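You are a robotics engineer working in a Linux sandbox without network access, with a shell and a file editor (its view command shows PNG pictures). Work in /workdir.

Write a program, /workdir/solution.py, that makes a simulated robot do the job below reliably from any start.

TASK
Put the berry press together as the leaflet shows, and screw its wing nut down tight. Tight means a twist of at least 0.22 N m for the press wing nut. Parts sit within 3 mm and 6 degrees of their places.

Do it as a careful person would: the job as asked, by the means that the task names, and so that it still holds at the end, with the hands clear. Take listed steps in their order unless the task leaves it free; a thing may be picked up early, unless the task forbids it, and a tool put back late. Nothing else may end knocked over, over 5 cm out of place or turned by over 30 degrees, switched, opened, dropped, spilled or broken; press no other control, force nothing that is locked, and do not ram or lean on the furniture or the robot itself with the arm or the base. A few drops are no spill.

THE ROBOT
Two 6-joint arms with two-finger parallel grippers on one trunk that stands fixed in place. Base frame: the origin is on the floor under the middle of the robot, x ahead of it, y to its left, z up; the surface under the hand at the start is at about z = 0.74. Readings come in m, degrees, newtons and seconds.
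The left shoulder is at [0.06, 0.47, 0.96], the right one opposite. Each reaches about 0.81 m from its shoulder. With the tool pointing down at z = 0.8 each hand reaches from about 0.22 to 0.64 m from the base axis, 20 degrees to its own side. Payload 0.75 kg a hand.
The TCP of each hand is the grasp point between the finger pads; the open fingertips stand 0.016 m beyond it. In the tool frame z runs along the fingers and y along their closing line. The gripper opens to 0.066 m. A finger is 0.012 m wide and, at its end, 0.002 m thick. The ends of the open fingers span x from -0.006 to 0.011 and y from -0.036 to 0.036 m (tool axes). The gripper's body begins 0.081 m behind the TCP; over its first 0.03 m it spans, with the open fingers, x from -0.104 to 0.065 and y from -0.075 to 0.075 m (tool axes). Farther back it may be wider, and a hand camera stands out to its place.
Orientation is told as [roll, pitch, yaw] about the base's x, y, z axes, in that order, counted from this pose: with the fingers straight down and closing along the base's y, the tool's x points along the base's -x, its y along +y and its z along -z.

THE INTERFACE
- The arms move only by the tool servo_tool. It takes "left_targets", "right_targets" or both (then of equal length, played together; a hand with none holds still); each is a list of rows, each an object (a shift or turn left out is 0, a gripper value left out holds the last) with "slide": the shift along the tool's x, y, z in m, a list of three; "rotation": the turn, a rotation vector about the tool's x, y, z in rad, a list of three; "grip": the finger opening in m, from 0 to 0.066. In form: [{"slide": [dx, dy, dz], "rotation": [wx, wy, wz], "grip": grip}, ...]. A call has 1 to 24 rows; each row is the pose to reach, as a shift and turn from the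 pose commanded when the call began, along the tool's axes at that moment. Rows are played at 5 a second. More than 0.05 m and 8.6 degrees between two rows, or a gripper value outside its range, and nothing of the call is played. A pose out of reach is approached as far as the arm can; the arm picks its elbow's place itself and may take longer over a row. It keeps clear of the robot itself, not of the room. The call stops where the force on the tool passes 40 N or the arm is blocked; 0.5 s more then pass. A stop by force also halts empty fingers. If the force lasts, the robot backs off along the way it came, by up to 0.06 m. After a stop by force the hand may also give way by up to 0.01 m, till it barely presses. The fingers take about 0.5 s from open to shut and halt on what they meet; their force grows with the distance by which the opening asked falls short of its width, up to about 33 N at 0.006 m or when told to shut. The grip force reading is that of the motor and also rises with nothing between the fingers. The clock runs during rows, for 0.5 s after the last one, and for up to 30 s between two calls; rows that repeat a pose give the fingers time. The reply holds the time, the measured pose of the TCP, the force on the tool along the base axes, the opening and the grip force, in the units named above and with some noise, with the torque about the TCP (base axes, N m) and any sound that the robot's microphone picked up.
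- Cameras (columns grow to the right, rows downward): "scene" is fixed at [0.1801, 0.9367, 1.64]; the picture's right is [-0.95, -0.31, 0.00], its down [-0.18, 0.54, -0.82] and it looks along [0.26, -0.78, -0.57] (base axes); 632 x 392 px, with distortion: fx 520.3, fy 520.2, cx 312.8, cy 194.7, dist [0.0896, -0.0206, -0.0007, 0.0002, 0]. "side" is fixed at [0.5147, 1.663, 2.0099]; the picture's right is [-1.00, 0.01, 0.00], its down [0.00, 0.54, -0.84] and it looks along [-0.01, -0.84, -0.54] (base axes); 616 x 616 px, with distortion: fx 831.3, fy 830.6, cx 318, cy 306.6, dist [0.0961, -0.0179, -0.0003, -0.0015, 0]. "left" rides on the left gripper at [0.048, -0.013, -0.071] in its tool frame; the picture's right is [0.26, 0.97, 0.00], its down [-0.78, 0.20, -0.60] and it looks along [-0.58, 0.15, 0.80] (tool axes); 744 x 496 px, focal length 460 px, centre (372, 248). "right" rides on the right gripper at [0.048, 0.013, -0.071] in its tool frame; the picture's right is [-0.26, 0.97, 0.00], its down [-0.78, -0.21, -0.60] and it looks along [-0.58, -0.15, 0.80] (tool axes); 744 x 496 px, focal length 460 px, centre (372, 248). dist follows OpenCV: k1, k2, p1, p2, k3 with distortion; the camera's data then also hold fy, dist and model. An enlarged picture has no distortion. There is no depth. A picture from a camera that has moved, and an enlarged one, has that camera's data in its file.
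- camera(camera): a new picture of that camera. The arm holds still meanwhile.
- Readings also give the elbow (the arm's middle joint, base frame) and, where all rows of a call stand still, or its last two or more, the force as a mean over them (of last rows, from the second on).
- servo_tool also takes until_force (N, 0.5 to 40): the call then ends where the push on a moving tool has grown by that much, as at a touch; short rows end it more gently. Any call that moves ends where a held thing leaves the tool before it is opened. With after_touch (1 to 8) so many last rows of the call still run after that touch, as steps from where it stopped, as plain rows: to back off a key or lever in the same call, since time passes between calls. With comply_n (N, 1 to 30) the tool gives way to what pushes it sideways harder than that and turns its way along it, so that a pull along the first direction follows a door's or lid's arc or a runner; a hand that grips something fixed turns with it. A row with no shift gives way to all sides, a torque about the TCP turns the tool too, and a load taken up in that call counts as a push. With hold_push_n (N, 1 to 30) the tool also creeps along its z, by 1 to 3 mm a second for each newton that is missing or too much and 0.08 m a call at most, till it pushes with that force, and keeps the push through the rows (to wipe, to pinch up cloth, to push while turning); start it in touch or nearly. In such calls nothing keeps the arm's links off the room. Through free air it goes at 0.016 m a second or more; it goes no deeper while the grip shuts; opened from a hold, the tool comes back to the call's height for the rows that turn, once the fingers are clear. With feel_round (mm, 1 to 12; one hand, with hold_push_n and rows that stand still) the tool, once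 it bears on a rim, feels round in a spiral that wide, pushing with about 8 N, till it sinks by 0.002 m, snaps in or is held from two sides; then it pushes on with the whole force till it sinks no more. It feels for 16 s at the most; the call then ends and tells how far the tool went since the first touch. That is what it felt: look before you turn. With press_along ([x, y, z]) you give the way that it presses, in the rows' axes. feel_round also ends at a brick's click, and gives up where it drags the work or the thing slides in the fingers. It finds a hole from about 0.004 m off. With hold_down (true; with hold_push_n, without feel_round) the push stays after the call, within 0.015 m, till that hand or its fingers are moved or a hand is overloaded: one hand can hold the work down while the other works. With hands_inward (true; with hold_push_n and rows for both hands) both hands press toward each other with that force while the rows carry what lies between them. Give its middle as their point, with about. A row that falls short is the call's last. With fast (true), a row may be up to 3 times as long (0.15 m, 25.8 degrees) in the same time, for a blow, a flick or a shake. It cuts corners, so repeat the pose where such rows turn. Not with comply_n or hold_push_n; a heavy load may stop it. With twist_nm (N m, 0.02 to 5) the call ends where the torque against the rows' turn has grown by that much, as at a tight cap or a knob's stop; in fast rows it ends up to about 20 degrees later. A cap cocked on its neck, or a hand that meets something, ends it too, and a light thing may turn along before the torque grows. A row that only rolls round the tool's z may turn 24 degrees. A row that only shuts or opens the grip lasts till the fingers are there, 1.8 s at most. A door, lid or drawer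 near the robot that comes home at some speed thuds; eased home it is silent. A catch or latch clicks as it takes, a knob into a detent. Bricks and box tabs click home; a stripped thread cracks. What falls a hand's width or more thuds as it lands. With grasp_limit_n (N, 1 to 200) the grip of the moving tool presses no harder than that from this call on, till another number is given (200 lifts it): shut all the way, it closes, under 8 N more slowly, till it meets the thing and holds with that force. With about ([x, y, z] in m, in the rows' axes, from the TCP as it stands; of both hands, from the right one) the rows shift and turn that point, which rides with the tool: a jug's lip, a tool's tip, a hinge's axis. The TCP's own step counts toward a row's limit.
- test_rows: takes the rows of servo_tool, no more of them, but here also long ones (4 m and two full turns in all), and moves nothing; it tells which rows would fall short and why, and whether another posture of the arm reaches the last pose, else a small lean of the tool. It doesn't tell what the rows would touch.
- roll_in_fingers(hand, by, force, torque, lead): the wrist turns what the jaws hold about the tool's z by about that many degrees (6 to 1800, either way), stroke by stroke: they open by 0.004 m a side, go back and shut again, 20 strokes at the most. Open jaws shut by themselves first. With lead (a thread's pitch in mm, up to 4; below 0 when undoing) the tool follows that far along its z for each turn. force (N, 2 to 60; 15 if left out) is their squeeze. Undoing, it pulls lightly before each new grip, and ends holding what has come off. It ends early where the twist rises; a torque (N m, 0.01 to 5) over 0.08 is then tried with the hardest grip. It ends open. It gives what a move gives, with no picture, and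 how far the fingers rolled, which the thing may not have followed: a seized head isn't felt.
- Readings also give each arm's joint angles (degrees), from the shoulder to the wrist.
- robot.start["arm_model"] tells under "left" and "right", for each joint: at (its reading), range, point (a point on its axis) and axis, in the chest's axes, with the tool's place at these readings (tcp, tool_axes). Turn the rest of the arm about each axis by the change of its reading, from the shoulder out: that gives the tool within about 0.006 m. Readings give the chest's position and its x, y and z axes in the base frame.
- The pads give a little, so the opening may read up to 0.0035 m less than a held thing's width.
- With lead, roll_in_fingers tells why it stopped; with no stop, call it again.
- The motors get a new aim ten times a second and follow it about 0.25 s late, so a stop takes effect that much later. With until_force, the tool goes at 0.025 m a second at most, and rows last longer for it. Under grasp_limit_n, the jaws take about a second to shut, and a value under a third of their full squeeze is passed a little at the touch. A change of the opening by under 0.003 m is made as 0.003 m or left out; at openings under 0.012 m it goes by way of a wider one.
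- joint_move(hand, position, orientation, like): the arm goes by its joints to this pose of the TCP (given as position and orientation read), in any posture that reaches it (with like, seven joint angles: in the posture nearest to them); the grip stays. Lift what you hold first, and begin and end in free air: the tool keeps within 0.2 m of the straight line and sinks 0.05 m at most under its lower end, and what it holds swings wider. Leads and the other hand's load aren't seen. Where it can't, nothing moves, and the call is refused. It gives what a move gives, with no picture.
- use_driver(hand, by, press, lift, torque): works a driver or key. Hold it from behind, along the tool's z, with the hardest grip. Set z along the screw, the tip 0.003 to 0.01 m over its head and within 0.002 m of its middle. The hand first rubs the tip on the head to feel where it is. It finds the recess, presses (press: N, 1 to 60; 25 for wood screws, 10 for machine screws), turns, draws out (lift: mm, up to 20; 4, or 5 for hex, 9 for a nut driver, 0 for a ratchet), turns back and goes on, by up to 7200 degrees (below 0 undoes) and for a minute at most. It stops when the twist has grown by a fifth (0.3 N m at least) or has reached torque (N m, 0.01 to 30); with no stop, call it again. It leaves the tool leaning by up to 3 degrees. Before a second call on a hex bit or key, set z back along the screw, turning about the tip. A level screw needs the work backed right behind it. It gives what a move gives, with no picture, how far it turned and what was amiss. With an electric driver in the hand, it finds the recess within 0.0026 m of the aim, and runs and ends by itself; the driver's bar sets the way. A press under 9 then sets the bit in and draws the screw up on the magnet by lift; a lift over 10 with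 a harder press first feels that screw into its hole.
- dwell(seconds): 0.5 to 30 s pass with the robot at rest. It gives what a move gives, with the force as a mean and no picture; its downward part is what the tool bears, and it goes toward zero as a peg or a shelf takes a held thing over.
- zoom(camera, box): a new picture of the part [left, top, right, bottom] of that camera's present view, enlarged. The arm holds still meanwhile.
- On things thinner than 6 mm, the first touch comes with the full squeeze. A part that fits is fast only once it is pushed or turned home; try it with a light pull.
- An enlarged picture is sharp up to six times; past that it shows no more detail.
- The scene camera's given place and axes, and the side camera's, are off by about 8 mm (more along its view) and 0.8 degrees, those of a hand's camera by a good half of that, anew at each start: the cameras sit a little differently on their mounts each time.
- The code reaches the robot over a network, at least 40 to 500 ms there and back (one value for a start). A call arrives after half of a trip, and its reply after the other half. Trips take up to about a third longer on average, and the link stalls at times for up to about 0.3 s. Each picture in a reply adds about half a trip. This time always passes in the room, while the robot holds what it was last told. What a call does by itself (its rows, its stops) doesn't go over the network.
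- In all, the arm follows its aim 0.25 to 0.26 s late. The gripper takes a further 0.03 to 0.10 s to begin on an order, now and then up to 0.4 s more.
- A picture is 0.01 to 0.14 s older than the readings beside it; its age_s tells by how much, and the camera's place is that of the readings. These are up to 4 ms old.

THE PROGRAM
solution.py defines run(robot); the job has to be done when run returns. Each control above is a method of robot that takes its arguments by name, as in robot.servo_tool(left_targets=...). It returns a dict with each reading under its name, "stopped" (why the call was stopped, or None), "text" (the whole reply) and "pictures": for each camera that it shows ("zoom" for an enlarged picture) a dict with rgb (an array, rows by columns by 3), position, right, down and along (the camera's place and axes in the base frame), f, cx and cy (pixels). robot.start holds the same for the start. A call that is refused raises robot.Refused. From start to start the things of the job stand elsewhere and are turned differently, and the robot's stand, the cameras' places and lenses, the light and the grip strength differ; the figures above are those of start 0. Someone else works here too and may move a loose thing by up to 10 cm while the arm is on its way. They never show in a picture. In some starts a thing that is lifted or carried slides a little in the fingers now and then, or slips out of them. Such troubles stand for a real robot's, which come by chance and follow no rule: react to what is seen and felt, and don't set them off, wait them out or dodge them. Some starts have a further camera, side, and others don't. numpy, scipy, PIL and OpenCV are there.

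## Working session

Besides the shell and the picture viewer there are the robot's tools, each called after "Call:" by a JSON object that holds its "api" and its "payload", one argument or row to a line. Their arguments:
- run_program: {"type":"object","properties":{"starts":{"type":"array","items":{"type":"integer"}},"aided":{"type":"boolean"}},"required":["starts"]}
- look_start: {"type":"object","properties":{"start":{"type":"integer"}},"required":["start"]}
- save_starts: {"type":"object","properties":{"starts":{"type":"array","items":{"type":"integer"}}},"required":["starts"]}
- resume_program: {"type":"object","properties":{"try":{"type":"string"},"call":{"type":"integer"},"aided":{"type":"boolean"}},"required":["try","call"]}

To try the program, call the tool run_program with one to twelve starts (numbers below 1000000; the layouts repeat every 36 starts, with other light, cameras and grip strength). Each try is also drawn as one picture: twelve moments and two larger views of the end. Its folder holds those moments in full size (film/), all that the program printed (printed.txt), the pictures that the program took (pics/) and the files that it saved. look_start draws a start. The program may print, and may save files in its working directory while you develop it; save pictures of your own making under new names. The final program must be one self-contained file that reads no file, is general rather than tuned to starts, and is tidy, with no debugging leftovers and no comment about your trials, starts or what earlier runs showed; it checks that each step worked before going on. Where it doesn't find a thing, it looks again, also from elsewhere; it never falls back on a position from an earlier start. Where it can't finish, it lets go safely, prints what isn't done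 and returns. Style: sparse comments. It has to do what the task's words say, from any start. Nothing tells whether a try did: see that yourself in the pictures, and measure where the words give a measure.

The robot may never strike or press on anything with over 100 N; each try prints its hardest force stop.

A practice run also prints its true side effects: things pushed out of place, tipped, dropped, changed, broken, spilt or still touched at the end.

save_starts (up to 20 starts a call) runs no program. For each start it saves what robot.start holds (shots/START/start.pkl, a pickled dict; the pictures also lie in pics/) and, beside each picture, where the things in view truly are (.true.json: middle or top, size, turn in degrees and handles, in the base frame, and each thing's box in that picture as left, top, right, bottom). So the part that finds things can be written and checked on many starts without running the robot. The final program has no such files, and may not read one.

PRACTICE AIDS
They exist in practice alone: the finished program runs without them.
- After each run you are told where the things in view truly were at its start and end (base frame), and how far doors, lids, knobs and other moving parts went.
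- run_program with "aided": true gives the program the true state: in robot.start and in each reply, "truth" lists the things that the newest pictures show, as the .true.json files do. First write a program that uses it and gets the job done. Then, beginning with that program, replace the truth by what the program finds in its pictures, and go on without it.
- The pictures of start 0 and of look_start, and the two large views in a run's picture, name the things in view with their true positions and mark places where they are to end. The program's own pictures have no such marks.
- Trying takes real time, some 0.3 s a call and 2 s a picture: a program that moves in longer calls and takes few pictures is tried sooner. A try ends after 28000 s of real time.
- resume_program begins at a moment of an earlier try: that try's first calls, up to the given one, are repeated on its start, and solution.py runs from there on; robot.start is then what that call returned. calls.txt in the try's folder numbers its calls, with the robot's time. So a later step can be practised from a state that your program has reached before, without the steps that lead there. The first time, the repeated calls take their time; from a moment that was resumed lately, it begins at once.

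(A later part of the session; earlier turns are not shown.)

```bash
cd /workdir && cat src/a_core.py src/b_fit.py src/c_shapes.py
```

```text
import copy

import cv2
import numpy as np
from scipy.ndimage import uniform_filter1d
from scipy.sparse.csgraph import dijkstra
from scipy.spatial.transform import Rotation

MM = 0.001
DEG = np.pi / 180
EX, EY, EZ = np.eye(3)


# ---------------------------------------------------------------- rigid poses

def unit(v):
    v = np.asarray(v, float)
    return v / (np.linalg.norm(v, axis=-1, keepdims=True) + 1e-12)


def rot(v):
    return Rotation.from_rotvec(v).as_matrix()


def rotvec(R):
    return Rotation.from_matrix(R).as_rotvec()


def pose(p=(0, 0, 0), R=None):
    T = np.eye(4)
    T[:3, 3] = p
    if R is not None:
        T[:3, :3] = R
    return T


def upright(p, yaw=0.0):
    return pose(p, rot(EZ * yaw))


def inv(T):
    return pose(-T[:3, :3].T @ T[:3, 3], T[:3, :3].T)


def apply(T, P):
    return np.asarray(P, float) @ T[:3, :3].T + T[:3, 3]


def step(d):
    return pose(d[:3], rot(d[3:]))


def gap(A, B):
    """The shift and turn from pose A to pose B, in A's axes."""
    D = inv(A) @ B
    return np.r_[D[:3, 3], rotvec(D[:3, :3])]


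def shifted(T, d):
    return pose(T[:3, 3] + d, T[:3, :3])


def yaw_of(T):
    return np.arctan2(T[1, 0] - T[0, 1], T[0, 0] + T[1, 1])


def tilt_of(T):
    return np.arccos(np.clip(T[2, 2], -1, 1))


def wrap(a, period=2 * np.pi):
    return (a + period / 2) % period - period / 2


def heading(a):
    return np.array([np.cos(a), np.sin(a), 0.0])


def spread(mm, deg):
    """A pose covariance from standard deviations in mm and degrees."""
    return np.diag(np.r_[np.ones(3) * mm * MM, np.ones(3) * deg * DEG] ** 2 + 1e-14)


class Frame:
    """A pose relative to a parent frame."""

    def __init__(self, T, parent=None):
        self.T, self.parent = np.array(T, float), parent

    @property
    def world(self):
        return self.T if self.parent is None else self.parent.world @ self.T

    def within(self, other):
        return self is other or (self.parent is not None and self.parent.within(other))


# ---------------------------------------------------------------- shapes

class Shape:
    """Edge samples to look for, and the solids that hide what lies behind them."""

    def __init__(self, pitch=2 * MM):
        self.pitch = pitch
        self.edges = np.zeros((0, 14))  # point, tangent, two face normals, rounding, weight
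        self.hulls = np.zeros((0, 6, 4))
        self.tubes = []
        self.cells = []
        self.low, self.high = np.full(3, np.inf), np.full(3, -np.inf)

    def bound(self, points):
        self.low = np.minimum(self.low, np.min(points, 0))
        self.high = np.maximum(self.high, np.max(points, 0))

    def add(self, P, D, A=(0, 0, 0), B=(0, 0, 0), rounding=0.0, weight=1.0):
        n = len(P)
        cols = [np.broadcast_to(c, (n, 3)) for c in (P, D, A, B)]
        self.edges = np.r_[self.edges, np.c_[(*cols, np.full(n, rounding), np.full(n, weight))]]

    def line(self, a, b, A=(0, 0, 0), B=(0, 0, 0), rounding=0.0, weight=1.0, n=None):
        a, b = np.asarray(a, float), np.asarray(b, float)
        n = n or max(2, int(np.linalg.norm(b - a) / self.pitch + 0.37))
        t = (np.arange(n) + 0.8) / (n + 0.6)
        self.add(a + t[:, None] * (b - a), unit(b - a), A, B, rounding, weight)

    def circle(self, r, z, at=(0, 0), weight=1.0, n=None):
        n = n or max(16, int(2 * np.pi * r / self.pitch + 0.37))
        a = np.arange(n) * 2 * np.pi / n
        c, s, o = np.cos(a), np.sin(a), np.zeros(n)
        self.add(np.c_[at[0] + r * c, at[1] + r * s, o + z], np.c_[-s, c, o], weight=weight)

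    def barrel(self, r, a, b, weight=1.0):
        for side in (r, -r):
            self.line(a, b, rounding=side, weight=weight)

    def tube(self, inner, outer, low, high):
        self.tubes.append((inner, outer, low, high))
        self.bound([(-outer, -outer, low), (outer, outer, high)])

    def wedge(self, corners):
        """A convex solid with eight corners, ordered like those of a 2 x 2 x 2 array."""
        q = np.array(corners, float)
        i, j, k = np.array([(0, 1, 2), (4, 5, 6), (0, 2, 6), (1, 3, 7), (0, 1, 4), (2, 3, 6)]).T
        normals = unit(np.cross(q[j] - q[i], q[k] - q[i]))
        normals *= np.sign((normals * (q[i] - q.mean(0))).sum(1, keepdims=True))
        self.hulls = np.r_[self.hulls, np.c_[normals, (normals @ q.T).max(1)][None]]
        self.cells.append(q.reshape(2, 2, 2, 3))
        self.bound(q)

    def block(self, T, size, rounding=0.0):
        half = np.asarray(size) / 2 - rounding * 0.5
        self.wedge(apply(T, [half * (x, y, z) for x in (-1, 1) for y in (-1, 1) for z in (-1, 1)]))

    def box(self, T, size, rounding=0.0, bottom=1.0, weight=1.0):
        self.block(T, size, rounding)
        half, R = np.asarray(size) / 2 - rounding, T[:3, :3]
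        for k in range(3):
            i, j = (k + 1) % 3, (k + 2) % 3
            for si in (-1, 1):
                for sj in (-1, 1):
                    mid = T[:3, 3] + si * half[i] * R[:, i] + sj * half[j] * R[:, j]
                    low = (i == 2 and si < 0) or (j == 2 and sj < 0)
                    w = weight * (bottom if low else 1.0)
                    if w:
                        self.line(mid - half[k] * R[:, k], mid + half[k] * R[:, k],
                                  si * R[:, i], sj * R[:, j], rounding, w)

    def outline(self, eye):
        """The edge points, tangents and weights as seen from eye (in the shape's frame)."""
        P, D, A, B = (self.edges[:, i:i + 3] for i in (0, 3, 6, 9))
        r, view = self.edges[:, 12:13], eye - P
        view = view - D * (view * D).sum(1, keepdims=True)
        sine = np.minimum(np.abs(r) / (np.linalg.norm(view, axis=1, keepdims=True) + 1e-9), 0.9)
        side = unit(np.cross(D, view))
        corner = unit(A + B)
        flip = np.where((side * corner).sum(1, keepdims=True) < 0, -1, 1) * np.sign(r)
        graze = side * flip * np.sqrt(1 - sine ** 2) + unit(view) * sine
        crease = ((A * view).sum(1) * (B * view).sum(1) > 0)[:, None]
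        return P + np.abs(r) * np.where(crease, corner, graze), D, self.edges[:, 13]

    def hides(self, eye, P, grow=-0.12 * MM):
        """Which sight lines from eye to P (in the shape's frame) pass through the shape."""
        ray = P - eye
        end = 1 - 0.25 * MM / np.linalg.norm(ray, axis=1)
        hit = np.zeros(len(P), bool)
        if len(self.hulls):
            n, d = self.hulls[..., :3].reshape(-1, 3), self.hulls[..., 3].ravel() + grow
            den = (ray @ n.T).astype(np.float32) + np.float32(1e-12)
            t = ((d - n @ eye).astype(np.float32) / den).reshape(len(P), -1, 6)
            front = (den < 0).reshape(t.shape)
            enter = np.maximum(np.where(front, t, -9).max(2), 0.02)
            hit |= (enter < np.minimum(np.where(front, 9, t).min(2), end[:, None])).any(1)
        a, b = (ray[:, :2] ** 2).sum(1) + 1e-14, ray[:, :2] @ eye[:2]

        def chord(r):
            disc = b * b - a * (eye[:2] @ eye[:2] - r * r)
            root = np.sqrt(np.maximum(disc, 0))
            return (-b - root) / a, (-b + root) / a

        for inner, outer, low, high in self.tubes:
            ta, tb = ((z - eye[2]) / (ray[:, 2] + 1e-12) for z in (low - grow, high + grow))
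            t0, t1 = chord(outer + grow)
            t0 = np.maximum(np.maximum(t0, np.minimum(ta, tb)), 0.02)
            t1 = np.minimum(np.minimum(t1, np.maximum(ta, tb)), end)
            u0, u1 = chord(max(inner - grow, 0) if inner else 0)
            hit |= (t0 < t1) & ((t0 < u0) | (t1 > u1))
        return hit

    def distance(self, P):
        """A lower bound on the signed distance of each point from the shape."""
        d = np.full(len(P), np.inf)
        if len(self.hulls):
            planes = self.hulls.reshape(-1, 4).astype(np.float32)
            beyond = planes[:, :3] @ P.T.astype(np.float32) - planes[:, 3:]
            d = beyond.reshape(-1, 6, len(P)).max(1).min(0)
        for inner, outer, low, high in self.tubes:
            dr = np.maximum(inner - r, r - outer) if inner else r - outer
            dz = np.maximum(low - P[:, 2], P[:, 2] - high)
            outside = np.hypot(np.maximum(dr, 0), np.maximum(dz, 0))
            d = np.minimum(d, outside + np.minimum(np.maximum(dr, dz), 0))
        return d

    def skin(self, spacing):
        """Points spread over the shape's surface."""
        out = []
        for cell in self.cells:
            shares = []
            for axis in range(3):
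                length = np.linalg.norm(np.diff(cell, axis=axis), axis=-1).max()
                t = np.linspace(0, 1, int(length / spacing) + 2)
                shares.append(np.c_[1 - t, t])
            grid = np.einsum('ai,bj,ck,ijkx->abcx', *shares, cell)
            face = np.ones(grid.shape[:3], bool)
            face[1:-1, 1:-1, 1:-1] = False
            out.append(grid[face])
        for _, r, low, high in self.tubes:
            a = np.linspace(0, 2 * np.pi, int(2 * np.pi * r / spacing) + 3)[1:]
            for z in np.linspace(low, high, int((high - low) / spacing) + 2):
                out.append(np.c_[r * np.cos(a), r * np.sin(a), np.full(len(a), z)])
        return np.concatenate(out)


class Body:
    def __init__(self, shape, frame):
        self.shape, self.frame = shape, frame


# ---------------------------------------------------------------- pictures

class View:
    """A picture, its camera's frame, the bodies to fit in it, and others that only hide."""

    def __init__(self, picture, frame=None, bodies=(), screens=()):
        rgb = picture['rgb']
        self.f, self.centre = picture['f'], np.array([picture['cx'], picture['cy']]) - 0.5
        if 'dist' in picture:
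            K = np.array([[self.f, 0, self.centre[0]], [0, self.f, self.centre[1]], [0, 0, 1]])
            given = K.copy()
            given[1, 1] = picture.get('fy', self.f)
            rgb = cv2.undistort(rgb, given, np.asarray(picture['dist'], float), None, K)
        self.rgb = rgb
        self.size = np.array(rgb.shape[1::-1])
        self.image = cv2.GaussianBlur(rgb.astype(np.float32), (0, 0), 0.6)
        axes = np.c_[picture['right'], picture['down'], picture['along']]
        self.given = pose(picture['position'], Rotation.from_matrix(axes).as_matrix())
        self.frame = frame or Frame(self.given)
        self.bodies, self.screens = list(bodies), list(screens)

    def project(self, X):
        C = apply(inv(self.frame.world), X)
        depth = np.maximum(C[..., 2], 1e-3)
        return self.centre + self.f * C[..., :2] / depth[..., None], depth

    def inside(self, uv, margin=4):
        return ((uv > margin) & (uv < self.size - 1 - margin)).all(-1)

    def hidden(self, X, own=None):
        eye, out = self.frame.world[:3, 3], np.zeros(len(X), bool)
        for body in self.bodies + self.screens:
            back, shape = inv(body.frame.world), body.shape
            o, P = apply(back, eye), apply(back, X)
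            ends = [(corner - o) / (P - o + 1e-12) for corner in (shape.low - MM, shape.high + MM)]
            near = np.maximum(np.minimum(*ends).max(1), 0) < np.minimum(np.maximum(*ends).min(1), 1)
            todo = np.flatnonzero(near & ~out)
            if len(todo):
                grow = -0.12 * MM if body is own else 0.8 * MM if body in self.screens else 0.0
                out[todo] = shape.hides(o, P[todo], grow)
        return out

    def edges(self, body, keep=None, whole=False):
        """Visible edge samples: their indices, places, pixels, normals, weights and gains."""
        W, cam = body.frame.world, self.frame.world
        P, D, w = body.shape.outline(apply(inv(W), cam[:3, 3]))
        X, D = apply(W, P), D @ W[:3, :3].T
        uv, depth = self.project(X)
        along = (self.project(X + D * 1e-4)[0] - uv) * (body.shape.pitch / 1e-4)
        length = np.linalg.norm(along, axis=1)
        if keep is None:
            keep = np.flatnonzero((whole | self.inside(uv)) & (depth > 0.02) & (length > 0.5 * (not whole)))
            keep = keep[~self.hidden(X[keep], body)]
        X, uv, depth, along = X[keep], uv[keep], depth[keep], unit(along[keep])
        normal = np.c_[-along[:, 1], along[:, 0]]
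        gain = np.c_[normal * self.f, -(normal * (uv - self.centre)).sum(1)] / depth[:, None]
        return keep, X, uv, normal, w[keep] * np.minimum(length[keep] / 4, 1), gain @ cam[:3, :3].T

    def profiles(self, uv, normal, reach):
        """Edge strength across each sample, at whole pixel offsets from -reach to reach."""
        s = np.arange(-reach - 1, reach + 2, dtype=np.float32)
        total = 0
        for t in (-2, -1, 0, 1, 2):
            x = uv[:, :1] + normal[:, :1] * s + normal[:, 1:] * t
            y = uv[:, 1:] + normal[:, 1:] * s - normal[:, :1] * t
            total = total + cv2.remap(self.image, x.astype(np.float32), y.astype(np.float32),
                                      cv2.INTER_LINEAR, borderMode=cv2.BORDER_REPLICATE)
        level = uniform_filter1d(total, 11, axis=1, mode='nearest')[:, 1:-1] + 5 * 40
        slope = (total[:, 2:] - total[:, :-2]) / (2 * level)
        grey = slope.mean(2)
        return np.sqrt(grey ** 2 + 1.5 * ((slope - grey[..., None]) ** 2).sum(2))


# ---------------------------------------------------------------- fitting shapes to pictures

class Fit:
    """Moves free frames, each with a prior covariance, till the bodies' edges meet the pictures'."""

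    def __init__(self, views, free):
        self.views, self.frames = views, list(free)
        self.prior = [f.T.copy() for f in self.frames]
        self.info = np.zeros((6 * len(free),) * 2)
        for i, f in enumerate(self.frames):
            self.info[6 * i:6 * i + 6, 6 * i:6 * i + 6] = np.linalg.inv(free[f])
        self.cov = np.linalg.inv(self.info)
        self.support = {}

    def offset(self):
        return np.concatenate([gap(T, f.T) for T, f in zip(self.prior, self.frames)])

    def move(self, d):
        for i, f in enumerate(self.frames):
            f.T = f.T @ step(d[6 * i:6 * i + 6])

    def sample(self, reach):
        rows, self.groups, n = [], [], 0
        for view in self.views:
            for body in view.bodies:
                _, X, uv, normal, w, gain = view.edges(body)
                if len(X) < 4:
                    continue
                J = np.zeros((len(X), len(self.info)))
                for i, f in enumerate(self.frames):
                    sign = int(body.frame.within(f)) - int(view.frame.within(f))
                    if sign:
                        R, o = f.world[:3, :3], f.world[:3, 3]
                        J[:, 6 * i:6 * i + 6] = sign * np.c_[gain @ R, np.cross(X - o, gain) @ R]
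                rows.append((J, w, view.profiles(uv, normal, reach)))
                self.groups.append((view, body, slice(n, n + len(X))))
                n += len(X)
        return [np.concatenate(c) for c in zip(*rows)] if rows else None

    @staticmethod
    def peaks(E):
        """Where each profile has a crest, to a fraction of a pixel, and how clear it is."""
        left, mid, right = E[:, :-2], E[:, 1:-1], E[:, 2:]
        crest = (mid >= left) & (mid > right)
        where = np.arange(1, E.shape[1] - 1) - E.shape[1] // 2
        where = where + np.clip(0.5 * (left - right) / (left - 2 * mid + right - 1e-9), -0.5, 0.5)
        floor = max(0.012, 1.6 * np.percentile(E, 30))
        return where, np.where(crest, np.clip((mid - floor) / (mid + 1.5 * floor), 0, 1), 0)

    def search(self, reach, tries=400, rounds=7, seed=0):
        """A randomised search within reach pixels for the pose that explains the most edges."""
        got = self.sample(reach + 1)
        if got is None:
            return
        J, w, E = got
        rng, off = np.random.default_rng(seed), self.offset()
        doubts = self.doubts(J)
        telling = np.minimum(4 * doubts / min(reach, doubts.max()), 1) ** 2
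        pick = rng.permutation(np.flatnonzero(rng.random(len(J)) < telling))[:900]
        J, w = J[pick], w[pick] * min(1, 500 / w[pick].sum())
        clear = self.peaks(E[pick])[1].astype(np.float32)
        rows = np.arange(len(J)) * (2 * reach + 3) + reach + 1

        def smoothed(width):
            k = np.arange(-int(3 * width) - 1, int(3 * width) + 2)
            out = np.zeros_like(clear)
            wide = np.pad(clear, ((0, 0), (-k[0], k[-1])))
            for i, g in enumerate(np.exp(-0.5 * (k / width) ** 2)):
                np.maximum(out, wide[:, i:i + clear.shape[1]] * np.float32(g), out=out)
            mean = out.mean(1, keepdims=True)
            return np.pad((out - mean) * w[:, None], ((0, 0), (1, 1))).ravel()

        def score(D, table):
            at = np.clip(np.rint(D @ J.T), -reach - 1, reach + 1).astype(np.int32) + rows
            return table[at].sum(1) - 1.0 * (((D + off) @ self.info) * (D + off)).sum(1)

        M = J.T @ J / len(J)

        def draw(n, pixels):
            L = np.linalg.cholesky(np.linalg.inv(self.info + M / pixels ** 2))
            return rng.standard_normal((n, len(off))) @ L.T

        width = max(reach / 7, 1.2)
        D = np.r_[np.zeros((1, len(off))), draw(3 * tries, reach / 3), draw(tries, reach / 6)]
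        for _ in range(rounds):
            best = D[np.argsort(-score(D, smoothed(width)))[:tries // 12]]
            D = np.r_[best, np.repeat(best, 12, 0) + draw(12 * len(best), 0.55 * width)]
            width = max(0.75 * width, 1.0)
        self.move(D[np.argmax(score(D, smoothed(1.0)))])

    def polish(self, widths=(2.5, 1.6, 1.1, 0.8)):
        got = self.sample(int(2 * widths[0]) + 2)
        if got is None:
            return
        J, w, E = got
        where, clear = self.peaks(E)
        d, off = np.zeros(len(self.info)), self.offset()
        for width in np.repeat(widths, 3):
            miss = where - (J @ d)[:, None]
            like = clear * np.exp(-0.5 * (miss / width) ** 2)
            total = like.sum(1)
            k = w * total / (total + 0.12)
            for _, _, part in self.groups:
                k[part] /= np.sqrt(1 + k[part].sum() / 150)
            H = (J.T * k) @ J + self.info
            pull = (like * miss).sum(1) / (total + 1e-9)
            d += np.linalg.solve(H, J.T @ (k * pull) - self.info @ (d + off))
        self.move(d)
        self.cov = np.linalg.inv(H)
        met = (clear * (np.abs(where - (J @ d)[:, None]) < 1.0)).max(1) > 0.1
        self.support = {(view, body): (float(w[part] @ met[part] / w[part].sum()), w[part].sum())
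                        for view, body, part in self.groups}

    def doubts(self, J):
        """How many pixels the edges may lie from where they are expected."""
        return 3 * np.sqrt((J @ self.cov * J).sum(1))

    def run(self, reach=None, seed=0):
        if reach is None:
            got = self.sample(1)
            reach = min(max([np.percentile(self.doubts(got[0][part]), 80) for *_, part in self.groups], default=0), 90)
        while reach > 5:
            self.search(int(reach), seed=seed)
            reach /= 3.5
        self.polish()
        self.polish((1.2, 0.8))
        return self

    def share(self, body=None, view=None):
        """The share of the expected edges that was found, and their amount."""
        got = [v for (a, b), v in self.support.items() if body in (None, b) and view in (None, a)]
        amount = sum(n for _, n in got)
        return (sum(s * n for s, n in got) / amount if amount else 0.0), amount

    def covariance(self, frame):
        i = 6 * self.frames.index(frame)
        return self.cov[i:i + 6, i:i + 6]


class Finder:
    """Looks for a shape anywhere on a plane in one view, by the direction of its edges."""

    WAYS = 8

    def __init__(self, view, slack):
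        self.view = view
        level = 8 * (cv2.blur(view.image, (11, 11)) + 40)
        gx, gy = (cv2.Sobel(view.image, -1, i, 1 - i) / level for i in (1, 0))
        strength = []
        for a in np.arange(self.WAYS) * np.pi / self.WAYS:
            slope = gx * np.float32(np.cos(a)) + gy * np.float32(np.sin(a))
            grey = slope.mean(2)
            strength.append(np.sqrt(grey ** 2 + 1.5 * ((slope - grey[..., None]) ** 2).sum(2)))
        floor = max(0.012, 1.6 * np.percentile(strength[0], 30))
        size = 2 * int(slack + 0.5) + 1
        disc = cv2.getStructuringElement(cv2.MORPH_ELLIPSE, (size, size))
        maps = []
        for s, across in zip(strength, np.roll(strength, self.WAYS // 2, 0)):
            clear = np.clip((s - floor) / (s + 1.5 * floor), 0, 1) * (s * s / (s * s + across ** 2 + 1e-9)) ** 3
            near = cv2.GaussianBlur(cv2.dilate(clear.astype(np.float32), disc), (0, 0), 0.5 * slack)
            maps.append(np.pad(near - 0.7 * cv2.blur(near, (7 * size, 7 * size)), 1))
        self.maps = np.array(maps)

    def scores(self, shape, T, shifts, samples=120):
        view = self.view
        bare = copy.copy(view)
        bare.bodies, bare.screens = [Body(shape, Frame(T))], []
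        _, X, _, normal, w, _ = bare.edges(bare.bodies[0], whole=True)
        if len(X) < 10:
            return np.zeros(len(shifts))
        pick = np.random.default_rng(0).permutation(len(X))[:samples]
        way = np.rint(np.arctan2(normal[pick, 1], normal[pick, 0]) * self.WAYS / np.pi).astype(int) % self.WAYS
        back = inv(view.frame.world)
        C = apply(back, X[pick]).astype(np.float32) + (shifts @ back[:3, :3].T).astype(np.float32)[:, None]
        scale = view.f / np.maximum(C[..., 2], 1e-3)
        u, v = (np.clip(C[..., i] * scale + view.centre[i] + 1.5, 0, view.size[i] + 1).astype(int) for i in (0, 1))
        return self.maps[way, v, u] @ w[pick] / w[pick].sum()

    def best(self, shape, rests, middle, radius, spacing, count=4):
        """The likeliest poses in sight: each of rests, shifted on the plane to within radius of middle."""
        tile = np.arange(-10, 10) * spacing
        shifts = np.stack(np.meshgrid(tile, tile, [0.0]), -1).reshape(-1, 3)
        n, found = int(radius / (20 * spacing) + 0.5), []
        for i, j in np.ndindex(2 * n + 1, 2 * n + 1):
            d = np.array([i - n, j - n, 0]) * 20 * spacing
            centres = middle + d + shifts + apply(rests[0], (shape.low + shape.high) / 2)
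            uv, depth = self.view.project(centres)
            inside = (np.linalg.norm(d + shifts, axis=1) < radius) & (depth > 0.05) & self.view.inside(uv)
            inside[inside] = ~self.view.hidden(centres[inside])
            if inside.any():
                for rest in rests:
                    T = shifted(rest, middle + d)
                    scores = self.scores(shape, T, shifts[inside])
                    found.append((scores.max(), shifted(T, shifts[inside][scores.argmax()])))
        chosen = []
        for score, T in sorted(found, key=lambda item: -item[0]):
            if all((np.abs(gap(T, other)) > [4 * spacing] * 3 + [0.3] * 3).any() for _, other in chosen):
                chosen.append((score, T))
            if len(chosen) == count:
                break
        return chosen


# ---------------------------------------------------------------- the things (sizes in mm)

TABLE = 0.74
SOCKET_RADIUS, FLOOR, SOCKET_TOP, ROD_TOP = 56 * MM, 40 * MM, 54.2 * MM, 205 * MM
STAVE = np.array([30, 10, 110]) * MM
RACK_FLOOR, RACK_TOP = 8 * MM, 20 * MM
RACK_SLOTS = [(i * 48 * MM, j * 64 * MM) for j in (1, 0, -1) for i in (-1, 0, 1)]
LUG_RADIUS, LUG_TOP, HOOP_LEDGE = 59.8 * MM, 36.5 * MM, 15.8 * MM
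FINGERTIP = np.array([3.3, 0, 18]) * MM


def mm(*values):
    return np.array(values, float) * MM


def base_shape():
    s = Shape(2.5 * MM)
    s.box(pose(mm(0, 0, 5.4)), mm(199.8, 210.1, 10.8), 1.5 * MM, bottom=0.3)
    for x in (-87.1, 87.1):
        for y in (-92, 92):
            s.circle(4 * MM, 13.6 * MM, mm(x, y))
    for r, z, w in ((84.7, 53.1, 1), (80.7, 53.1, 1), (84.7, 41.2, 1), (80.7, 40, 0.3), (3.9, 205, 1)):
        s.circle(r * MM, z * MM, weight=w)
    s.tube(*mm(80.7, 84.7, 41.2, 53.1))
    s.tube(*mm(0, 82.7, 37, 40))
    s.tube(*mm(0, 5.85, 40, 203))
    s.barrel(5.85 * MM, mm(0, 0, 40), mm(0, 0, 203))
    s.block(pose(mm(-96, 0, 43.5)), mm(24, 9, 9))
    for k in range(9):
        T = upright((0, 0, 0), np.pi + k * 40 * DEG)
        for r, half, z, w in ((45.9, 16.7, 54.2, 1), (66.1, 18.3, 54.2, 1), (45.9, 16.7, 40, 0.4),
                              (50.5, 15.5, 52.6, 0.7), (61.4, 15.5, 52.6, 0.7)):
            s.line(apply(T, mm(r, -half, z)), apply(T, mm(r, half, z)), weight=w)
        for y in (-1, 1):
            s.line(apply(T, mm(50.5, y * 15.5, 52.6)), apply(T, mm(61.4, y * 15.5, 52.6)), weight=0.7)
            s.line(apply(T, mm(52.5, y * 18.3, 54.2)), apply(T, mm(66.1, y * 18.3, 54.2)), weight=0.7)
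            s.block(T @ pose(mm(56, y * 16.9, 46.3)), mm(11, 2.8, 12.6))
        s.block(T @ pose(mm(48.2, 0, 46.3)), mm(4.6, 33.4, 12.6))
        s.block(T @ pose(mm(63.7, 0, 46.3)), mm(4.7, 36.6, 12.6))
    return s


def rack_shape(full=False):
    s = Shape(2.5 * MM)
    s.box(pose(mm(0, 0, 3.9)), mm(132.1, 190.3, 7.7), 1.5 * MM, bottom=0.4)
    for x, y in RACK_SLOTS:
        s.box(pose([x, y, 14 * MM]), mm(21.8, 36.7, 12), bottom=0.3, weight=0.7)
        if full:
            s.box(pose([x, y, RACK_FLOOR + STAVE[2] / 2]), STAVE[[1, 0, 2]], bottom=0)
    return s


def stave_shape():
    s = Shape(1.5 * MM)
    s.box(pose([0, 0, STAVE[2] / 2]), mm(30.1, 9.9, 110), 0.8 * MM)
    return s


def turned_shape(steps, bore, mouth=None):
    s, low = Shape(1.5 * MM), 0.0
    for r, z in np.array(steps) * MM:
        s.circle(r, z)
        s.circle(r, low, weight=0.6)
        s.barrel(r, [0, 0, low], [0, 0, z])
        s.tube((mouth or bore) * MM, r, low, z)
        low = z
    s.circle(bore * MM, low - ((mouth or bore) - bore) * MM)
    if mouth:
        s.circle(mouth * MM, low, weight=0.5)
    return s


def hoop_shape():
    s = Shape(2 * MM)
    for r, z, w in ((68.3, 0, 1), (68.3, 18.8, 1), (51.8, 18.8, 1), (51.8, 15.8, 0.6), (65.2, 0, 0.4)):
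        s.circle(r * MM, z * MM, weight=w)
    s.barrel(68.3 * MM, mm(0, 0, 0), mm(0, 0, 18.8))
    s.tube(*mm(65.2, 68.3, 0, 18.8))
    s.tube(*mm(51.8, 68.3, 15.8, 18.8))
    for x in (-LUG_RADIUS, LUG_RADIUS):
        s.box(pose([x, 0, 27.6 * MM]), mm(5.9, 23.9, 17.6), 1.5 * MM, bottom=0, weight=1.5)
    return s


def nut_shape():
    s = Shape(1 * MM)
    for r, z in ((13.7, 0), (11.95, 18), (6.2, 18)):
        s.circle(r * MM, z * MM)
    for side in (1, -1):
        s.line(mm(0, 0, 0), mm(0, 0, 18), rounding=side * np.linspace(13.6, 12.05, 16) * MM, n=16)
    for k in range(3):
        s.tube(*mm(6.2, 13.1 - 0.58 * k, 6 * k, 6 * k + 6))
    wing = ((12.6, 4.95), (29.6, 14.3), (33.5, 25.8), (28.2, 34.9), (17.95, 32.55), (10.4, 18))
    for side in (1, -1):
        for y in (-2.65, 2.65):
            for (x0, z0), (x1, z1) in zip(wing, wing[1:]):
                s.line(mm(side * x0, y, z0), mm(side * x1, y, z1), weight=0.7)
        for corners in ((0, 1, 5, 4), (1, 2, 4, 3)):
            s.wedge([mm(side * wing[i][0], y, wing[i][1]) for y in (-2.45, 2.45) for i in corners])
    return s


def finger_shape(side):
    """One finger, in the tool's axes, with the jaws shut."""
    def at(x, z, outer=0):
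        f = (18.05 - z) / 53.05
        return mm(x, side * (0.37 + 4.36 * f + outer * (1.6 + 18 * f)), z)

    s = Shape(1 * MM)
    s.line(at(8.41, 18.05), at(-1.72, 18.05))
    s.line(at(8.41, 18.05, 1), at(19.19, -35, 1))
    s.line(at(-1.72, 18.05), at(-19.12, -35))
    for a, b in (((8.41, 18.05), (19.19, -35)), ((2.41, -0.34), (9.66, -35)), ((2.41, -0.34), (-9.13, -35))):
        s.line(at(*a), at(*b), weight=0.5)
    s.wedge([at(x, z, o) for o in (0, 1)
              for x, z in ((8.41, 18.05), (-1.72, 18.05), (19.8, -38), (-20.1, -38))])
    for (w0, z0), (w1, z1) in (((20.5, -37), (29.5, -45)), ((29.5, -45), (30.5, -58)), ((30, -58), (18, -80))):
        s.wedge([mm(x, side * y, z) for y in (4.8, 28) for x, z in ((w0, z0), (-w0, z0), (w1, z1), (-w1, z1))])
    return s


def palm_shape():
    s = Shape()
    for side in (-1, 1):
        s.wedge([mm(x * half, side * y, z) for y, half in ((0, 35), (76, 22)) for x in (-1, 1) for z in (-80, -104)])
    s.block(pose(mm(0, 0, -165)), mm(72, 72, 130))
    s.block(pose(mm(-55, 0, -125)), mm(44, 36, 36))
    s.wedge([mm(x, y, z) for y in (-24, 24) for x, z in ((-105, -80), (-66, -99), (-124, -117), (-85, -137))])
    return s


def link_shape(length):
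    s = Shape()
    s.block(pose([0, 0, length / 2]), [0.09, 0.08, length + 0.06])
    return s
```

```bash
cd /workdir && cat src/d_arm.py src/e_hand.py src/f_space.py
```

```text
# ---------------------------------------------------------------- arm geometry

DOWN = np.diag([-1.0, 1.0, -1.0])


def leaning(towards, tilt):
    """The tool's axes when it points down, leaning by tilt towards a compass angle."""
    return rot(EZ * towards) @ rot(-EY * tilt) @ DOWN


def about(axis, angles):
    """Rotation matrices about the y (1) or z (2) axis."""
    i, j = (2, 0) if axis == 1 else (0, 1)
    R = np.zeros(np.shape(angles) + (3, 3))
    R[..., axis, axis] = 1
    R[..., i, i] = R[..., j, j] = np.cos(angles)
    R[..., j, i] = np.sin(angles)
    R[..., i, j] = -R[..., j, i]
    return R


def between(A, B, n):
    """n poses on the straight way from A (left out) to B."""
    d = gap(A, B)
    return np.array([A @ step(d * (i + 1) / n) for i in range(n)])


def read_pose(reply, hand):
    R = Rotation.from_euler('xyz', reply[hand + '_orientation'], degrees=True).as_matrix()
    return pose(reply[hand + '_position'], R @ DOWN)


class Chain:
    """One arm's kinematics. Joints: swing, shoulder, elbow, forearm roll, wrist, tool roll."""

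    def __init__(self, model, chest):
        self.use = [i for i, axis in enumerate(model['axis']) if np.any(axis)]
        self.shoulder, elbow, wrist = (np.array(model['point'])[self.use] + chest)[[1, 2, 4]]
        tool = pose(model['tcp'] + chest, np.array(model['tool_axes']).T)
        ends = [self.shoulder, elbow, wrist, tool[:3, 3]]
        self.upper, self.fore, self.hand = np.linalg.norm(np.diff(ends, axis=0), axis=1)
        q = self.inverse(tool)
        self.signs = np.sign((self.axes(q)[1] * np.array(model['axis'])[self.use]).sum(1))
        self.zero = q - self.signs * np.radians(model['at'])[self.use]
        self.limits = np.sort(self.zero + self.signs * np.radians(model['range'])[self.use].T, axis=0)
        self.limits[0, 2] = 14 * DEG  # short of the stretched elbow
        self.limits[0, 4] = 10 * DEG  # short of the straight wrist

    def links(self, q):
        """The poses of upper arm, forearm and tool."""
        swing = about(2, q[..., 0])
        R = [swing @ about(1, q[..., 1]), swing @ about(1, q[..., 1] + q[..., 2])]
        R.append(R[1] @ about(2, q[..., 3]) @ about(1, q[..., 4]) @ about(2, q[..., 5]))
        elbow = self.shoulder + self.upper * R[0][..., 2]
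        tcp = elbow + self.fore * R[1][..., 2] + self.hand * R[2][..., 2]
        T = np.zeros((3,) + q.shape[:-1] + (4, 4))
        T[..., 3, 3] = 1
        for i, p in enumerate((self.shoulder, elbow, tcp)):
            T[i, ..., :3, :3], T[i, ..., :3, 3] = R[i], p
        return T

    def forward(self, q):
        return self.links(q)[2]

    def axes(self, q):
        upper, fore, tool = self.links(q)
        wrist = tool[:3, 3] - self.hand * tool[:3, 2]
        points = [self.shoulder, self.shoulder, fore[:3, 3], wrist, wrist, wrist]
        pitch = fore[:3, :3] @ about(2, q[3])[:, 1]
        return np.array(points), np.array([EZ, upper[:3, 1], upper[:3, 1], fore[:3, 2], pitch, tool[:3, 2]])

    def jacobian(self, q):
        """The TCP's shift and turn per joint, in the base's axes."""
        points, axes = self.axes(q)
        return np.r_[np.cross(axes, self.forward(q)[:3, 3] - points).T, axes.T]

    def inverse(self, T):
        """The joints for a pose; beyond reach, the elbow's angle comes out below zero."""
        w = T[..., :3, 3] - self.hand * T[..., :3, 2] - self.shoulder
        cosine = ((w * w).sum(-1) - self.upper ** 2 - self.fore ** 2) / (2 * self.upper * self.fore)
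        bend = np.arccos(np.clip(cosine, -1, 1))
        swing = np.arctan2(w[..., 1], w[..., 0])
        lift = (np.arctan2(np.hypot(w[..., 0], w[..., 1]), w[..., 2])
                - np.arctan2(self.fore * np.sin(bend), self.upper + self.fore * np.cos(bend)))
        W = np.swapaxes(about(2, swing) @ about(1, lift + bend), -1, -2) @ T[..., :3, :3]
        return np.stack([swing, lift, np.where(cosine > 1, 1 - cosine, bend),
                         np.arctan2(W[..., 1, 2], W[..., 0, 2]), np.arccos(np.clip(W[..., 2, 2], -1, 1)),
                         np.arctan2(W[..., 2, 1], -W[..., 2, 0])], -1)

    def room(self, q):
        """How far the joints are from their nearest limit."""
        return np.minimum(q - self.limits[0], self.limits[1] - q).min(-1)


class ArmError:
    """A Kalman filter for how far the tool truly lies from where the motors read it.

    State: joint offsets, their slopes, a tool offset, a shift, and a local remainder.
    """

    LOCAL = np.r_[np.full(3, 0.7 * MM), np.full(3, 0.15 * DEG)]

    def __init__(self, chain):
        self.chain, self.x = chain, np.zeros(27)
        self.middle = np.array([0, 45, 60, 0, 50, 0]) * DEG
        self.P = np.diag(np.r_[np.array([1, 1.2, 1.2, 1.5, 2.5, 2]) * DEG, np.full(6, 0.006),
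                               np.full(3, 2 * MM), np.full(3, 0.5 * DEG), np.full(3, 14 * MM),
                               self.LOCAL] ** 2)
        self.last = None

    def joints(self, q):
        return q + self.x[:6] + self.x[6:12] * (q - self.middle)

    def tool_offset(self):
        return step(self.x[12:18] + self.x[21:])

    def true(self, q):
        T = self.chain.forward(self.joints(q)) @ self.tool_offset()
        T[..., :3, 3] += self.x[18:21]
        return T

    def solve(self, T):
        """The joint readings at which the tool truly stands at T."""
        T = np.array(T)
        T[..., :3, 3] -= self.x[18:21]
        q = self.chain.inverse(T @ inv(self.tool_offset()))
        return (q - self.x[:6] + self.x[6:12] * self.middle) / (1 + self.x[6:12])

    def gain(self, q):
        Rt = self.true(q)[:3, :3].T
        J = np.kron(np.eye(2), Rt) @ self.chain.jacobian(self.joints(q))
        return np.c_[J, J * (q - self.middle), np.eye(6), np.r_[Rt, np.zeros((3, 3))], np.eye(6)]

    def travel(self, q):
        if self.last is not None:
            keep = np.exp(-np.linalg.norm((q - self.last) * [1, 1, 1, 0.5, 0.5, 0.5]) / 0.8)
            scale = np.r_[np.ones(21), np.full(6, keep)]
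            self.x, self.P = self.x * scale, self.P * np.outer(scale, scale)
            self.P[21:, 21:] += np.diag(self.LOCAL ** 2) * (1 - keep ** 2)
        self.last = q

    def covariance(self, q):
        H = self.gain(q)
        return H @ self.P @ H.T + spread(0.25, 0.06)

    def learn(self, q, T, cov):
        """Takes in a fitted tool pose, whose fit began from covariance(q)."""
        S = self.covariance(q)
        K = self.P @ self.gain(q).T @ np.linalg.inv(S)
        self.x = self.x + K @ gap(self.true(q), T)
        self.P = self.P - K @ (S - cov) @ K.T


class Friction:
    """Learns how each joint trails its aim: a sag and a dead band, both growing with its load.

    State: four terms for each joint, then the weight in the hand.
    """

    STIFFNESS = np.array([300, 380, 370, 60, 60, 17])

    def __init__(self, chain):
        self.chain = chain
        self.x = np.array([0, 0, 0.28, 0, 0, 2.2, 0.35, 0.7, 0, 1.7, 0.3, 0.4,
                           0, 0, 0.18, 0, 0, 0, 0.22, 0, 0, 0, 0.28, 0, 0]) * DEG
        self.P = np.diag(np.r_[np.tile(np.array([0.1, 0.4, 0.1, 0.25]) * DEG, 6), 0] ** 2)

    def load(self, weight):
        self.P[24] = self.P[:, 24] = 0
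        self.x[24], self.P[24, 24] = weight, (0.5 * weight) ** 2

    def yielding(self, q):
        """How far each joint gives under a newton of weight."""
        return -self.chain.jacobian(q)[2] / self.STIFFNESS

    def levers(self, q):
        upper, fore, hand = np.sin(q[1]), np.sin(q[1] + q[2]), np.sin(q[1] + q[2] + q[4] * np.cos(q[3]))
        return np.array([0, 0.3 * upper + 0.25 * fore + 0.07 * hand, 0.3 * fore + 0.1 * hand,
                         0.3 * np.sin(q[3]) * np.sin(q[4]) * fore, 0.3 * hand, 0])

    def band(self, q):
        """Each joint rests within half of aim + sag."""
        x, lever = self.x[:24].reshape(6, 4).T, self.levers(q)
        sag = x[0] + x[1] * lever + (self.x[24] * self.yielding(q) if self.x[24] else 0)
        return sag, np.maximum(x[2] + x[3] * np.abs(lever), 0.05 * DEG)

    def rest(self, q, aim):
        sag, half = self.band(q)
        return np.clip(q, aim + sag - half, aim + sag + half)

    def learn(self, q, way, lag, travelled, turning):
        drift = np.r_[np.tile(np.array([0.05, 0.05, 0.04, 0.03]) * DEG, 6), 0] ** 2
        self.P += np.diag(drift) * min(travelled + 0.03, 1)
        used, lever = np.flatnonzero(way), self.levers(q)
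        if len(used):
            terms = np.c_[np.ones(6), lever, -way, -way * np.abs(lever)]
            H = np.c_[(np.eye(6)[:, :, None] * terms).reshape(6, 24), self.yielding(q)][used]
            back = np.linalg.inv(self.chain.jacobian(q))[used]
            noise = back @ spread(0.4, 0.13 if turning else 0.035) @ back.T + np.eye(len(used)) * (0.04 * DEG) ** 2
            K = self.P @ H.T @ np.linalg.inv(H @ self.P @ H.T + noise)
            self.x += K @ np.clip(lag[used] - H @ self.x, -0.7 * DEG, 0.7 * DEG)
            self.P -= K @ H @ self.P

    def slide(self, q, aim, lever, shift):
        """The aim's turn-free shift that moves a point, lever from the TCP, by shift."""
        sag, half = self.band(q)
        J = self.chain.jacobian(q)
        point, joints = J[:3] + np.cross(J[3:].T, lever).T, np.linalg.inv(self.chain.jacobian(aim))[:, :3]
        ways = np.array(list(np.ndindex((3,) * 6))) - 1
        moving = point * np.abs(ways)[:, None]
        A, b = moving @ joints, shift - np.einsum('nij,nj->ni', moving, aim + sag - ways * half - q)
        At = np.swapaxes(A, 1, 2)
        slides = np.linalg.solve(At @ A + 1e-3 * np.eye(3), At @ b[..., None])[..., 0]
        moves = self.rest(q, aim + slides @ joints.T) - q
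        cost = (((moves @ point.T - shift) * [1, 1, 0.5]) ** 2).sum(1) + 4e-4 * (slides ** 2).sum(1)
        return slides[np.argmin(cost + 3e-4 * ((moves @ J[3:].T) ** 2).sum(1))]


# ---------------------------------------------------------------- a hand

OPEN = 0.066
FINGERS = {side: finger_shape(side) for side in (1, -1)}
PALM = palm_shape()


class Trouble(Exception):
    """A step did not work."""


class Stopped(Trouble):
    """The robot broke off a move."""


class Lost(Trouble):
    """A thing is not where it was last seen."""


class Hand:
    def __init__(self, robot, name, listeners):
        self.robot, self.name, self.listeners = robot, name, listeners
        start = robot.start
        self.chain = Chain(start['arm_model'][name], np.array(start['chest position']))
        self.error, self.friction = ArmError(self.chain), Friction(self.chain)
        self.tool = Frame(np.eye(4))
        first = View(start['pictures'][name])
        self.given_mount, self.lens_data = inv(read_pose(start, name)) @ first.given, (first.f, first.size, first.centre)
        self.camera = Frame(self.given_mount, self.tool)
        self.fingers = [Body(FINGERS[side], Frame(np.eye(4), self.tool)) for side in (1, -1)]
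        self.lens = Shape()
        self.lens.block(self.given_mount @ pose(mm(0, 0, -9)), mm(19, 19, 19))
        self.links = [Body(link_shape(length), Frame(np.eye(4))) for length in (self.chain.upper, self.chain.fore)]
        self.bodies = self.fingers + self.links + [Body(PALM, self.tool), Body(self.lens, self.tool)]
        self.finger_skin = [np.r_[FINGERS[side].skin(0.012), FINGERS[side].edges[::3, :3]] for side in (1, -1)]
        self.palm_skin = np.r_[PALM.skin(0.016), self.lens.skin(0.01)]
        upper, fore = (body.shape.skin(0.05) for body in self.links)
        self.link_skin = [upper[upper[:, 2] > 0.15], fore]
        self.held, self.hold, self.aim = None, None, None
        listeners.append(self)
        self.hear(start)

    def hear(self, reply):
        self.angles = reply[self.name + '_joint angles']
        self.width = reply[self.name + '_gripper_width']
        self.squeeze = reply[self.name + '_finger_force']
        self.force = np.array(reply[self.name + '_force'])
        self.torque = np.array(reply[self.name + '_ft_torque'])
        for finger, side in zip(self.fingers, (1, -1)):
            finger.frame.T = pose(EY * side * self.width / 2)
        self.read(read_pose(reply, self.name))

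    def read(self, T):
        self.q = self.chain.inverse(T)
        self.error.travel(self.q)
        self.refresh()

    def refresh(self):
        self.tool.T = self.error.true(self.q)
        for link, T in zip(self.links, self.chain.links(self.q)):
            link.frame.T = T

    def bodies_at(self, T):
        """Stand-ins for the hand's bodies with the tool at T."""
        links = zip(self.links, self.chain.links(self.error.solve(T)))
        return ([Body(link.shape, Frame(F)) for link, F in links]
                + [Body(b.shape, Frame(T @ inv(self.tool.T) @ b.frame.world)) for b in self.bodies if b not in self.links])

    def call(self, control, **arguments):
        reply = getattr(self.robot, control)(**arguments)
        for hand in self.listeners:
            hand.hear(reply)
        return reply

    def picture(self):
        picture = self.robot.camera(camera=self.name)['pictures'][self.name]
        view = View(picture, self.camera)
        self.read(view.given @ inv(self.given_mount))
        return view

    def anchor(self):
        """A joint move on the spot, after which it is sure what the arm is aimed at."""
        q = self.q - self.friction.band(self.q)[0]
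        T = self.chain.forward(q)
        like = np.array(self.angles, float)
        like[self.chain.use] = np.degrees((q - self.chain.zero) * self.chain.signs)
        angles = Rotation.from_matrix(T[:3, :3] @ DOWN).as_euler('xyz', degrees=True)
        reply = self.call('joint_move', hand=self.name, position=T[:3, 3].tolist(),
                          orientation=angles.tolist(), like=like.tolist())
        if reply['stopped']:
            raise Stopped('the %s arm was stopped: %s' % (self.name, reply['stopped']))
        self.aim = T

    def play(self, aims, grip=None, **options):
        """Plays aim poses as rows; rows that turn are played less exactly than those that only shift."""
        rows, last = [], self.aim
        for T in aims:
            d = gap(last, T)
            n = int(max(np.linalg.norm(d[:3]) / 0.045, np.linalg.norm(d[3:]) / (8 * DEG))) + 1
            rows.extend(between(last, T, n))
            last = T
        for i in range(0, len(rows), 24):
            moves = np.round([gap(self.aim, T) for T in rows[i:i + 24]], 8)
            targets = [dict(slide=d[:3].tolist(), rotation=d[3:].tolist()) for d in moves]
            if grip is not None:
                targets[0]['grip'] = float(np.clip(grip, 0, OPEN))
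            stopped = self.call('servo_tool', **{self.name + '_targets': targets}, **options)['stopped']
            if stopped:
                self.aim = self.chain.forward(self.q - self.friction.band(self.q)[0])
                raise Stopped('the %s arm was stopped: %s' % (self.name, stopped))
            self.aim = self.aim @ step(moves[-1])

    def follow(self, path, free=True, relax=True, grip=None):
        """Follows joint readings, aiming ahead of each joint by its friction."""
        start, last, aims = self.q, self.q, []
        for q in path:
            sag, half = self.friction.band(q)
            way = np.clip((q - last) * len(path) / (0.3 * DEG), -1, 1)
            if not aims:
                aims.append(last - sag + 0.7 * way * half)
            aims.append(q - sag + way * half)
            last = q
        self.play(self.chain.forward(np.array(aims + aims[-1:] + [last - sag] * relax)), grip)
        if free:
            way = np.fix(way) * (way * (self.q - start) > 0.3 * DEG)
            self.friction.learn(self.q, way, self.q - aims[-1], np.linalg.norm(self.q - start), True)

    def glide(self, T, pace=0.006, **options):
        """Moves the tool straight to T, by pace metres a row."""
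        d = gap(self.tool.T, T)
        n = int(max(np.linalg.norm(d[:3]), 0.15 * np.linalg.norm(d[3:])) / pace) + 1
        path = self.error.solve(between(self.tool.T, T, n))
        if self.chain.room(path).min() < min(-3 * DEG, self.chain.room(self.q) - DEG):
            raise Trouble('out of the %s arm\'s reach' % self.name)
        self.follow(path, **options)

    def slide(self, target, point=(0, 0, 0), pace=0.004, free=True):
        """Brings a point of the tool straight to target with no turn of the aim."""
        start, origin = self.q, apply(self.tool.T, point)
        n = int(np.linalg.norm(target - origin) / pace) + 1
        q, aims = start, [self.aim]
        for i in range(n):
            T, aim = self.error.true(q), self.chain.inverse(aims[-1])
            wanted = origin + (target - origin) * (i + 1) / n - apply(T, point)
            aims.append(shifted(aims[-1], self.friction.slide(q, aim, T[:3, :3] @ point, wanted)))
            before, q = q, self.friction.rest(q, self.chain.inverse(aims[-1]))
        self.play(aims[1:] + aims[-1:])
        if free:
            moved = (self.q - start) * (np.abs(self.q - start) > 0.15 * DEG) * (n == 1)
            way = np.sign(np.where(np.abs(q - before) > 0.01 * DEG, q - before, moved))
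            self.friction.learn(self.q, way, self.q - self.chain.inverse(self.aim), np.linalg.norm(self.q - start), False)

    def settle(self, target, point=(0, 0, 0), within=0.6 * MM, height=1.5 * MM, tries=6):
        for _ in range(tries):
            miss = target - apply(self.tool.T, point)
            if np.hypot(*miss[:2]) < within and abs(miss[2]) < height:
                return
            self.slide(target - EZ * miss[2] * (abs(miss[2]) < 0.6 * height), point)

    def lower(self, target, point, pace, slack=0.0, push=12 * MM):
        """Lowers a point of the tool along the plumb line to target; tells how far above it that ended."""
        extra, bias = 0.0, np.zeros(3)
        while True:
            miss = target - apply(self.tool.T, point)
            height, aside = -miss[2], miss * [1, 1, 0]
            if height < 0.8 * MM or extra > (push if height > 2.5 * MM else 3 * MM):
                return height
            spared = aside * min(1, slack / (np.linalg.norm(aside) + 1e-9))
            bias = np.clip(0.8 * bias + 0.5 * (aside - spared), -2.5 * MM, 2.5 * MM)
            down = min(pace, height + 0.5 * MM)
            self.slide(target + bias - 0.5 * spared + EZ * (height - down - extra), point, free=False)
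            gone = height - (apply(self.tool.T, point) - target)[2]
            extra = max(extra + np.clip(down - gone, -6 * MM, 2.5 * MM) * (not 0.6 * down < gone < down), 0)

    def lift(self, height):
        """Rises straight up, out of whatever guides the held thing."""
        point = self.held.frame.T[:3, 3] if self.held else np.zeros(3)
        start = apply(self.tool.T, point)
        self.relax()
        for z in np.linspace(0, height, int(height / 0.012) + 2)[1:]:
            self.slide(start + EZ * z, point, free=False)

    def relax(self):
        """Aims at where the arm stands, so that it neither presses nor creeps."""
        self.play([self.chain.forward(self.q - self.friction.band(self.q)[0])])

    def holding(self):
        return self.held is not None and self.width > max(self.hold.width - 5 * MM, 1.5 * MM)

    def grip(self, width, rows=4):
        self.play([self.aim] * rows, width)
        return self.width


# ---------------------------------------------------------------- free space and paths

class Space:
    """Distances between one moving hand and everything else."""

    FAR = 0.04

    def __init__(self, hand, obstacles, table, width=None, load=None):
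        self.hand, self.table = hand, table
        self.obstacles = [(body.shape, inv(body.frame.world)) for body in obstacles]
        width = hand.width if width is None else width
        fingers = [skin + EY * side * width / 2 for skin, side in zip(hand.finger_skin, (1, -1))]
        self.points = np.concatenate(fingers + [hand.palm_skin] + ([] if load is None else [load]))

    def measure(self, T, points):
        X = points @ np.swapaxes(T[:, :3, :3], 1, 2) + T[:, None, :3, 3]
        low, high = X.min(1), X.max(1)
        least = np.minimum(low[:, 2] - self.table, self.FAR)
        middle, radius = (low + high) / 2, np.linalg.norm(high - low, axis=1) / 2
        for shape, back in self.obstacles:
            c = apply(back, middle)
            off = np.linalg.norm(c - np.clip(c, shape.low, shape.high), axis=1)
            rows = np.flatnonzero(off < radius + self.FAR)
            if len(rows):
                P = apply(back, X[rows])
                i, j = np.nonzero(((P > shape.low - self.FAR) & (P < shape.high + self.FAR)).all(2))
                if len(i):
                    np.minimum.at(least, rows[i], shape.distance(P[i, j]))
        return least

    def clearance(self, Q):
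        Q = np.atleast_2d(Q)
        least = self.measure(self.hand.error.true(Q), self.points)
        for T, skin in zip(self.hand.chain.links(Q), self.hand.link_skin):
            least = np.minimum(least, self.measure(T, skin))
        return least

    def rate(self, poses):
        """The least joint room and clearance over tool poses that follow one another."""
        Q = self.hand.error.solve(poses)
        room = self.hand.chain.room(Q).min()
        if room < 0 or (len(Q) > 1 and np.abs(np.diff(Q, axis=0)).max() > 2):
            return min(room, -1e-3), -1.0
        return room, self.clearance(Q).min()

    def length(self, a, b):
        d = np.abs(b - a)
        return np.linalg.norm(d * [0.6, 0.6, 0.45, 0.13, 0.25, 0.12], axis=-1)

    def passable(self, a, b, need):
        n = int(self.length(a, b) / 0.014) + 2
        Q = a + np.linspace(0, 1, n)[:, None] * (b - a)
        return all((self.clearance(part) > need(part)).all() for part in (Q[2::4], Q) if len(part))

    def route(self, goal, margin=0.018):
        """Joint waypoints to goal by a lazily checked road map, or None."""
        start, error, rng = self.hand.q, self.hand.error, np.random.default_rng(0)
        ends = np.array([start, goal])
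        tight = self.clearance(ends) - 1.5 * MM

        def need(Q):
            return np.minimum(margin, np.min([c + 0.12 * self.length(e, Q) for c, e in zip(tight, ends)], 0))

        if self.passable(start, goal, need):
            return [goal]
        for count in (60, 250):
            poses = []
            for _ in range(count):
                share = rng.choice([0, 0, 1, 1, rng.random()])
                T = error.true(start + share * (goal - start))
                inward = unit((self.hand.chain.shoulder - T[:3, 3]) * [1, 1, 0])
                d = EZ * rng.uniform(0, 0.2) + inward * rng.uniform(0, 0.15) * rng.integers(2)
                poses.append(shifted(T, d + rng.normal(0, 0.0003 * count, 3) * rng.integers(2)))
            nodes = error.solve(poses)
            nodes = nodes[self.hand.chain.room(nodes) > 2 * DEG]
            nodes = np.r_[ends, nodes[self.clearance(nodes) > need(nodes)]] if len(nodes) else ends
            cost = self.length(nodes[:, None], nodes[None]) + 0.04
            cost[0, 1] = cost[1, 0] = np.inf
            checked = set()
            for _ in range(4 * count):
                total, before = dijkstra(cost, indices=1, return_predecessors=True)
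                if np.isinf(total[0]):
                    break
                way = [0]
                while way[-1] != 1:
                    way.append(before[way[-1]])
                for i, j in zip(way, way[1:]):
                    if (i, j) not in checked and not self.passable(nodes[i], nodes[j], need):
                        cost[i, j] = cost[j, i] = np.inf
                        break
                    checked.add((i, j))
                else:
                    return list(nodes[way[1:]])
        return None

    def travel(self, route, opening=None, pace=0.03):
        hand = self.hand
        for q in route:
            n = int(1.3 * self.length(hand.q, q) / pace) + 2
            t = np.linspace(0, 1, n + 1)[1:, None]
            eased = 0.4 * t + 0.6 * t * t * (3 - 2 * t)
            hand.follow(hand.q + eased * (q - hand.q), grip=opening)
```

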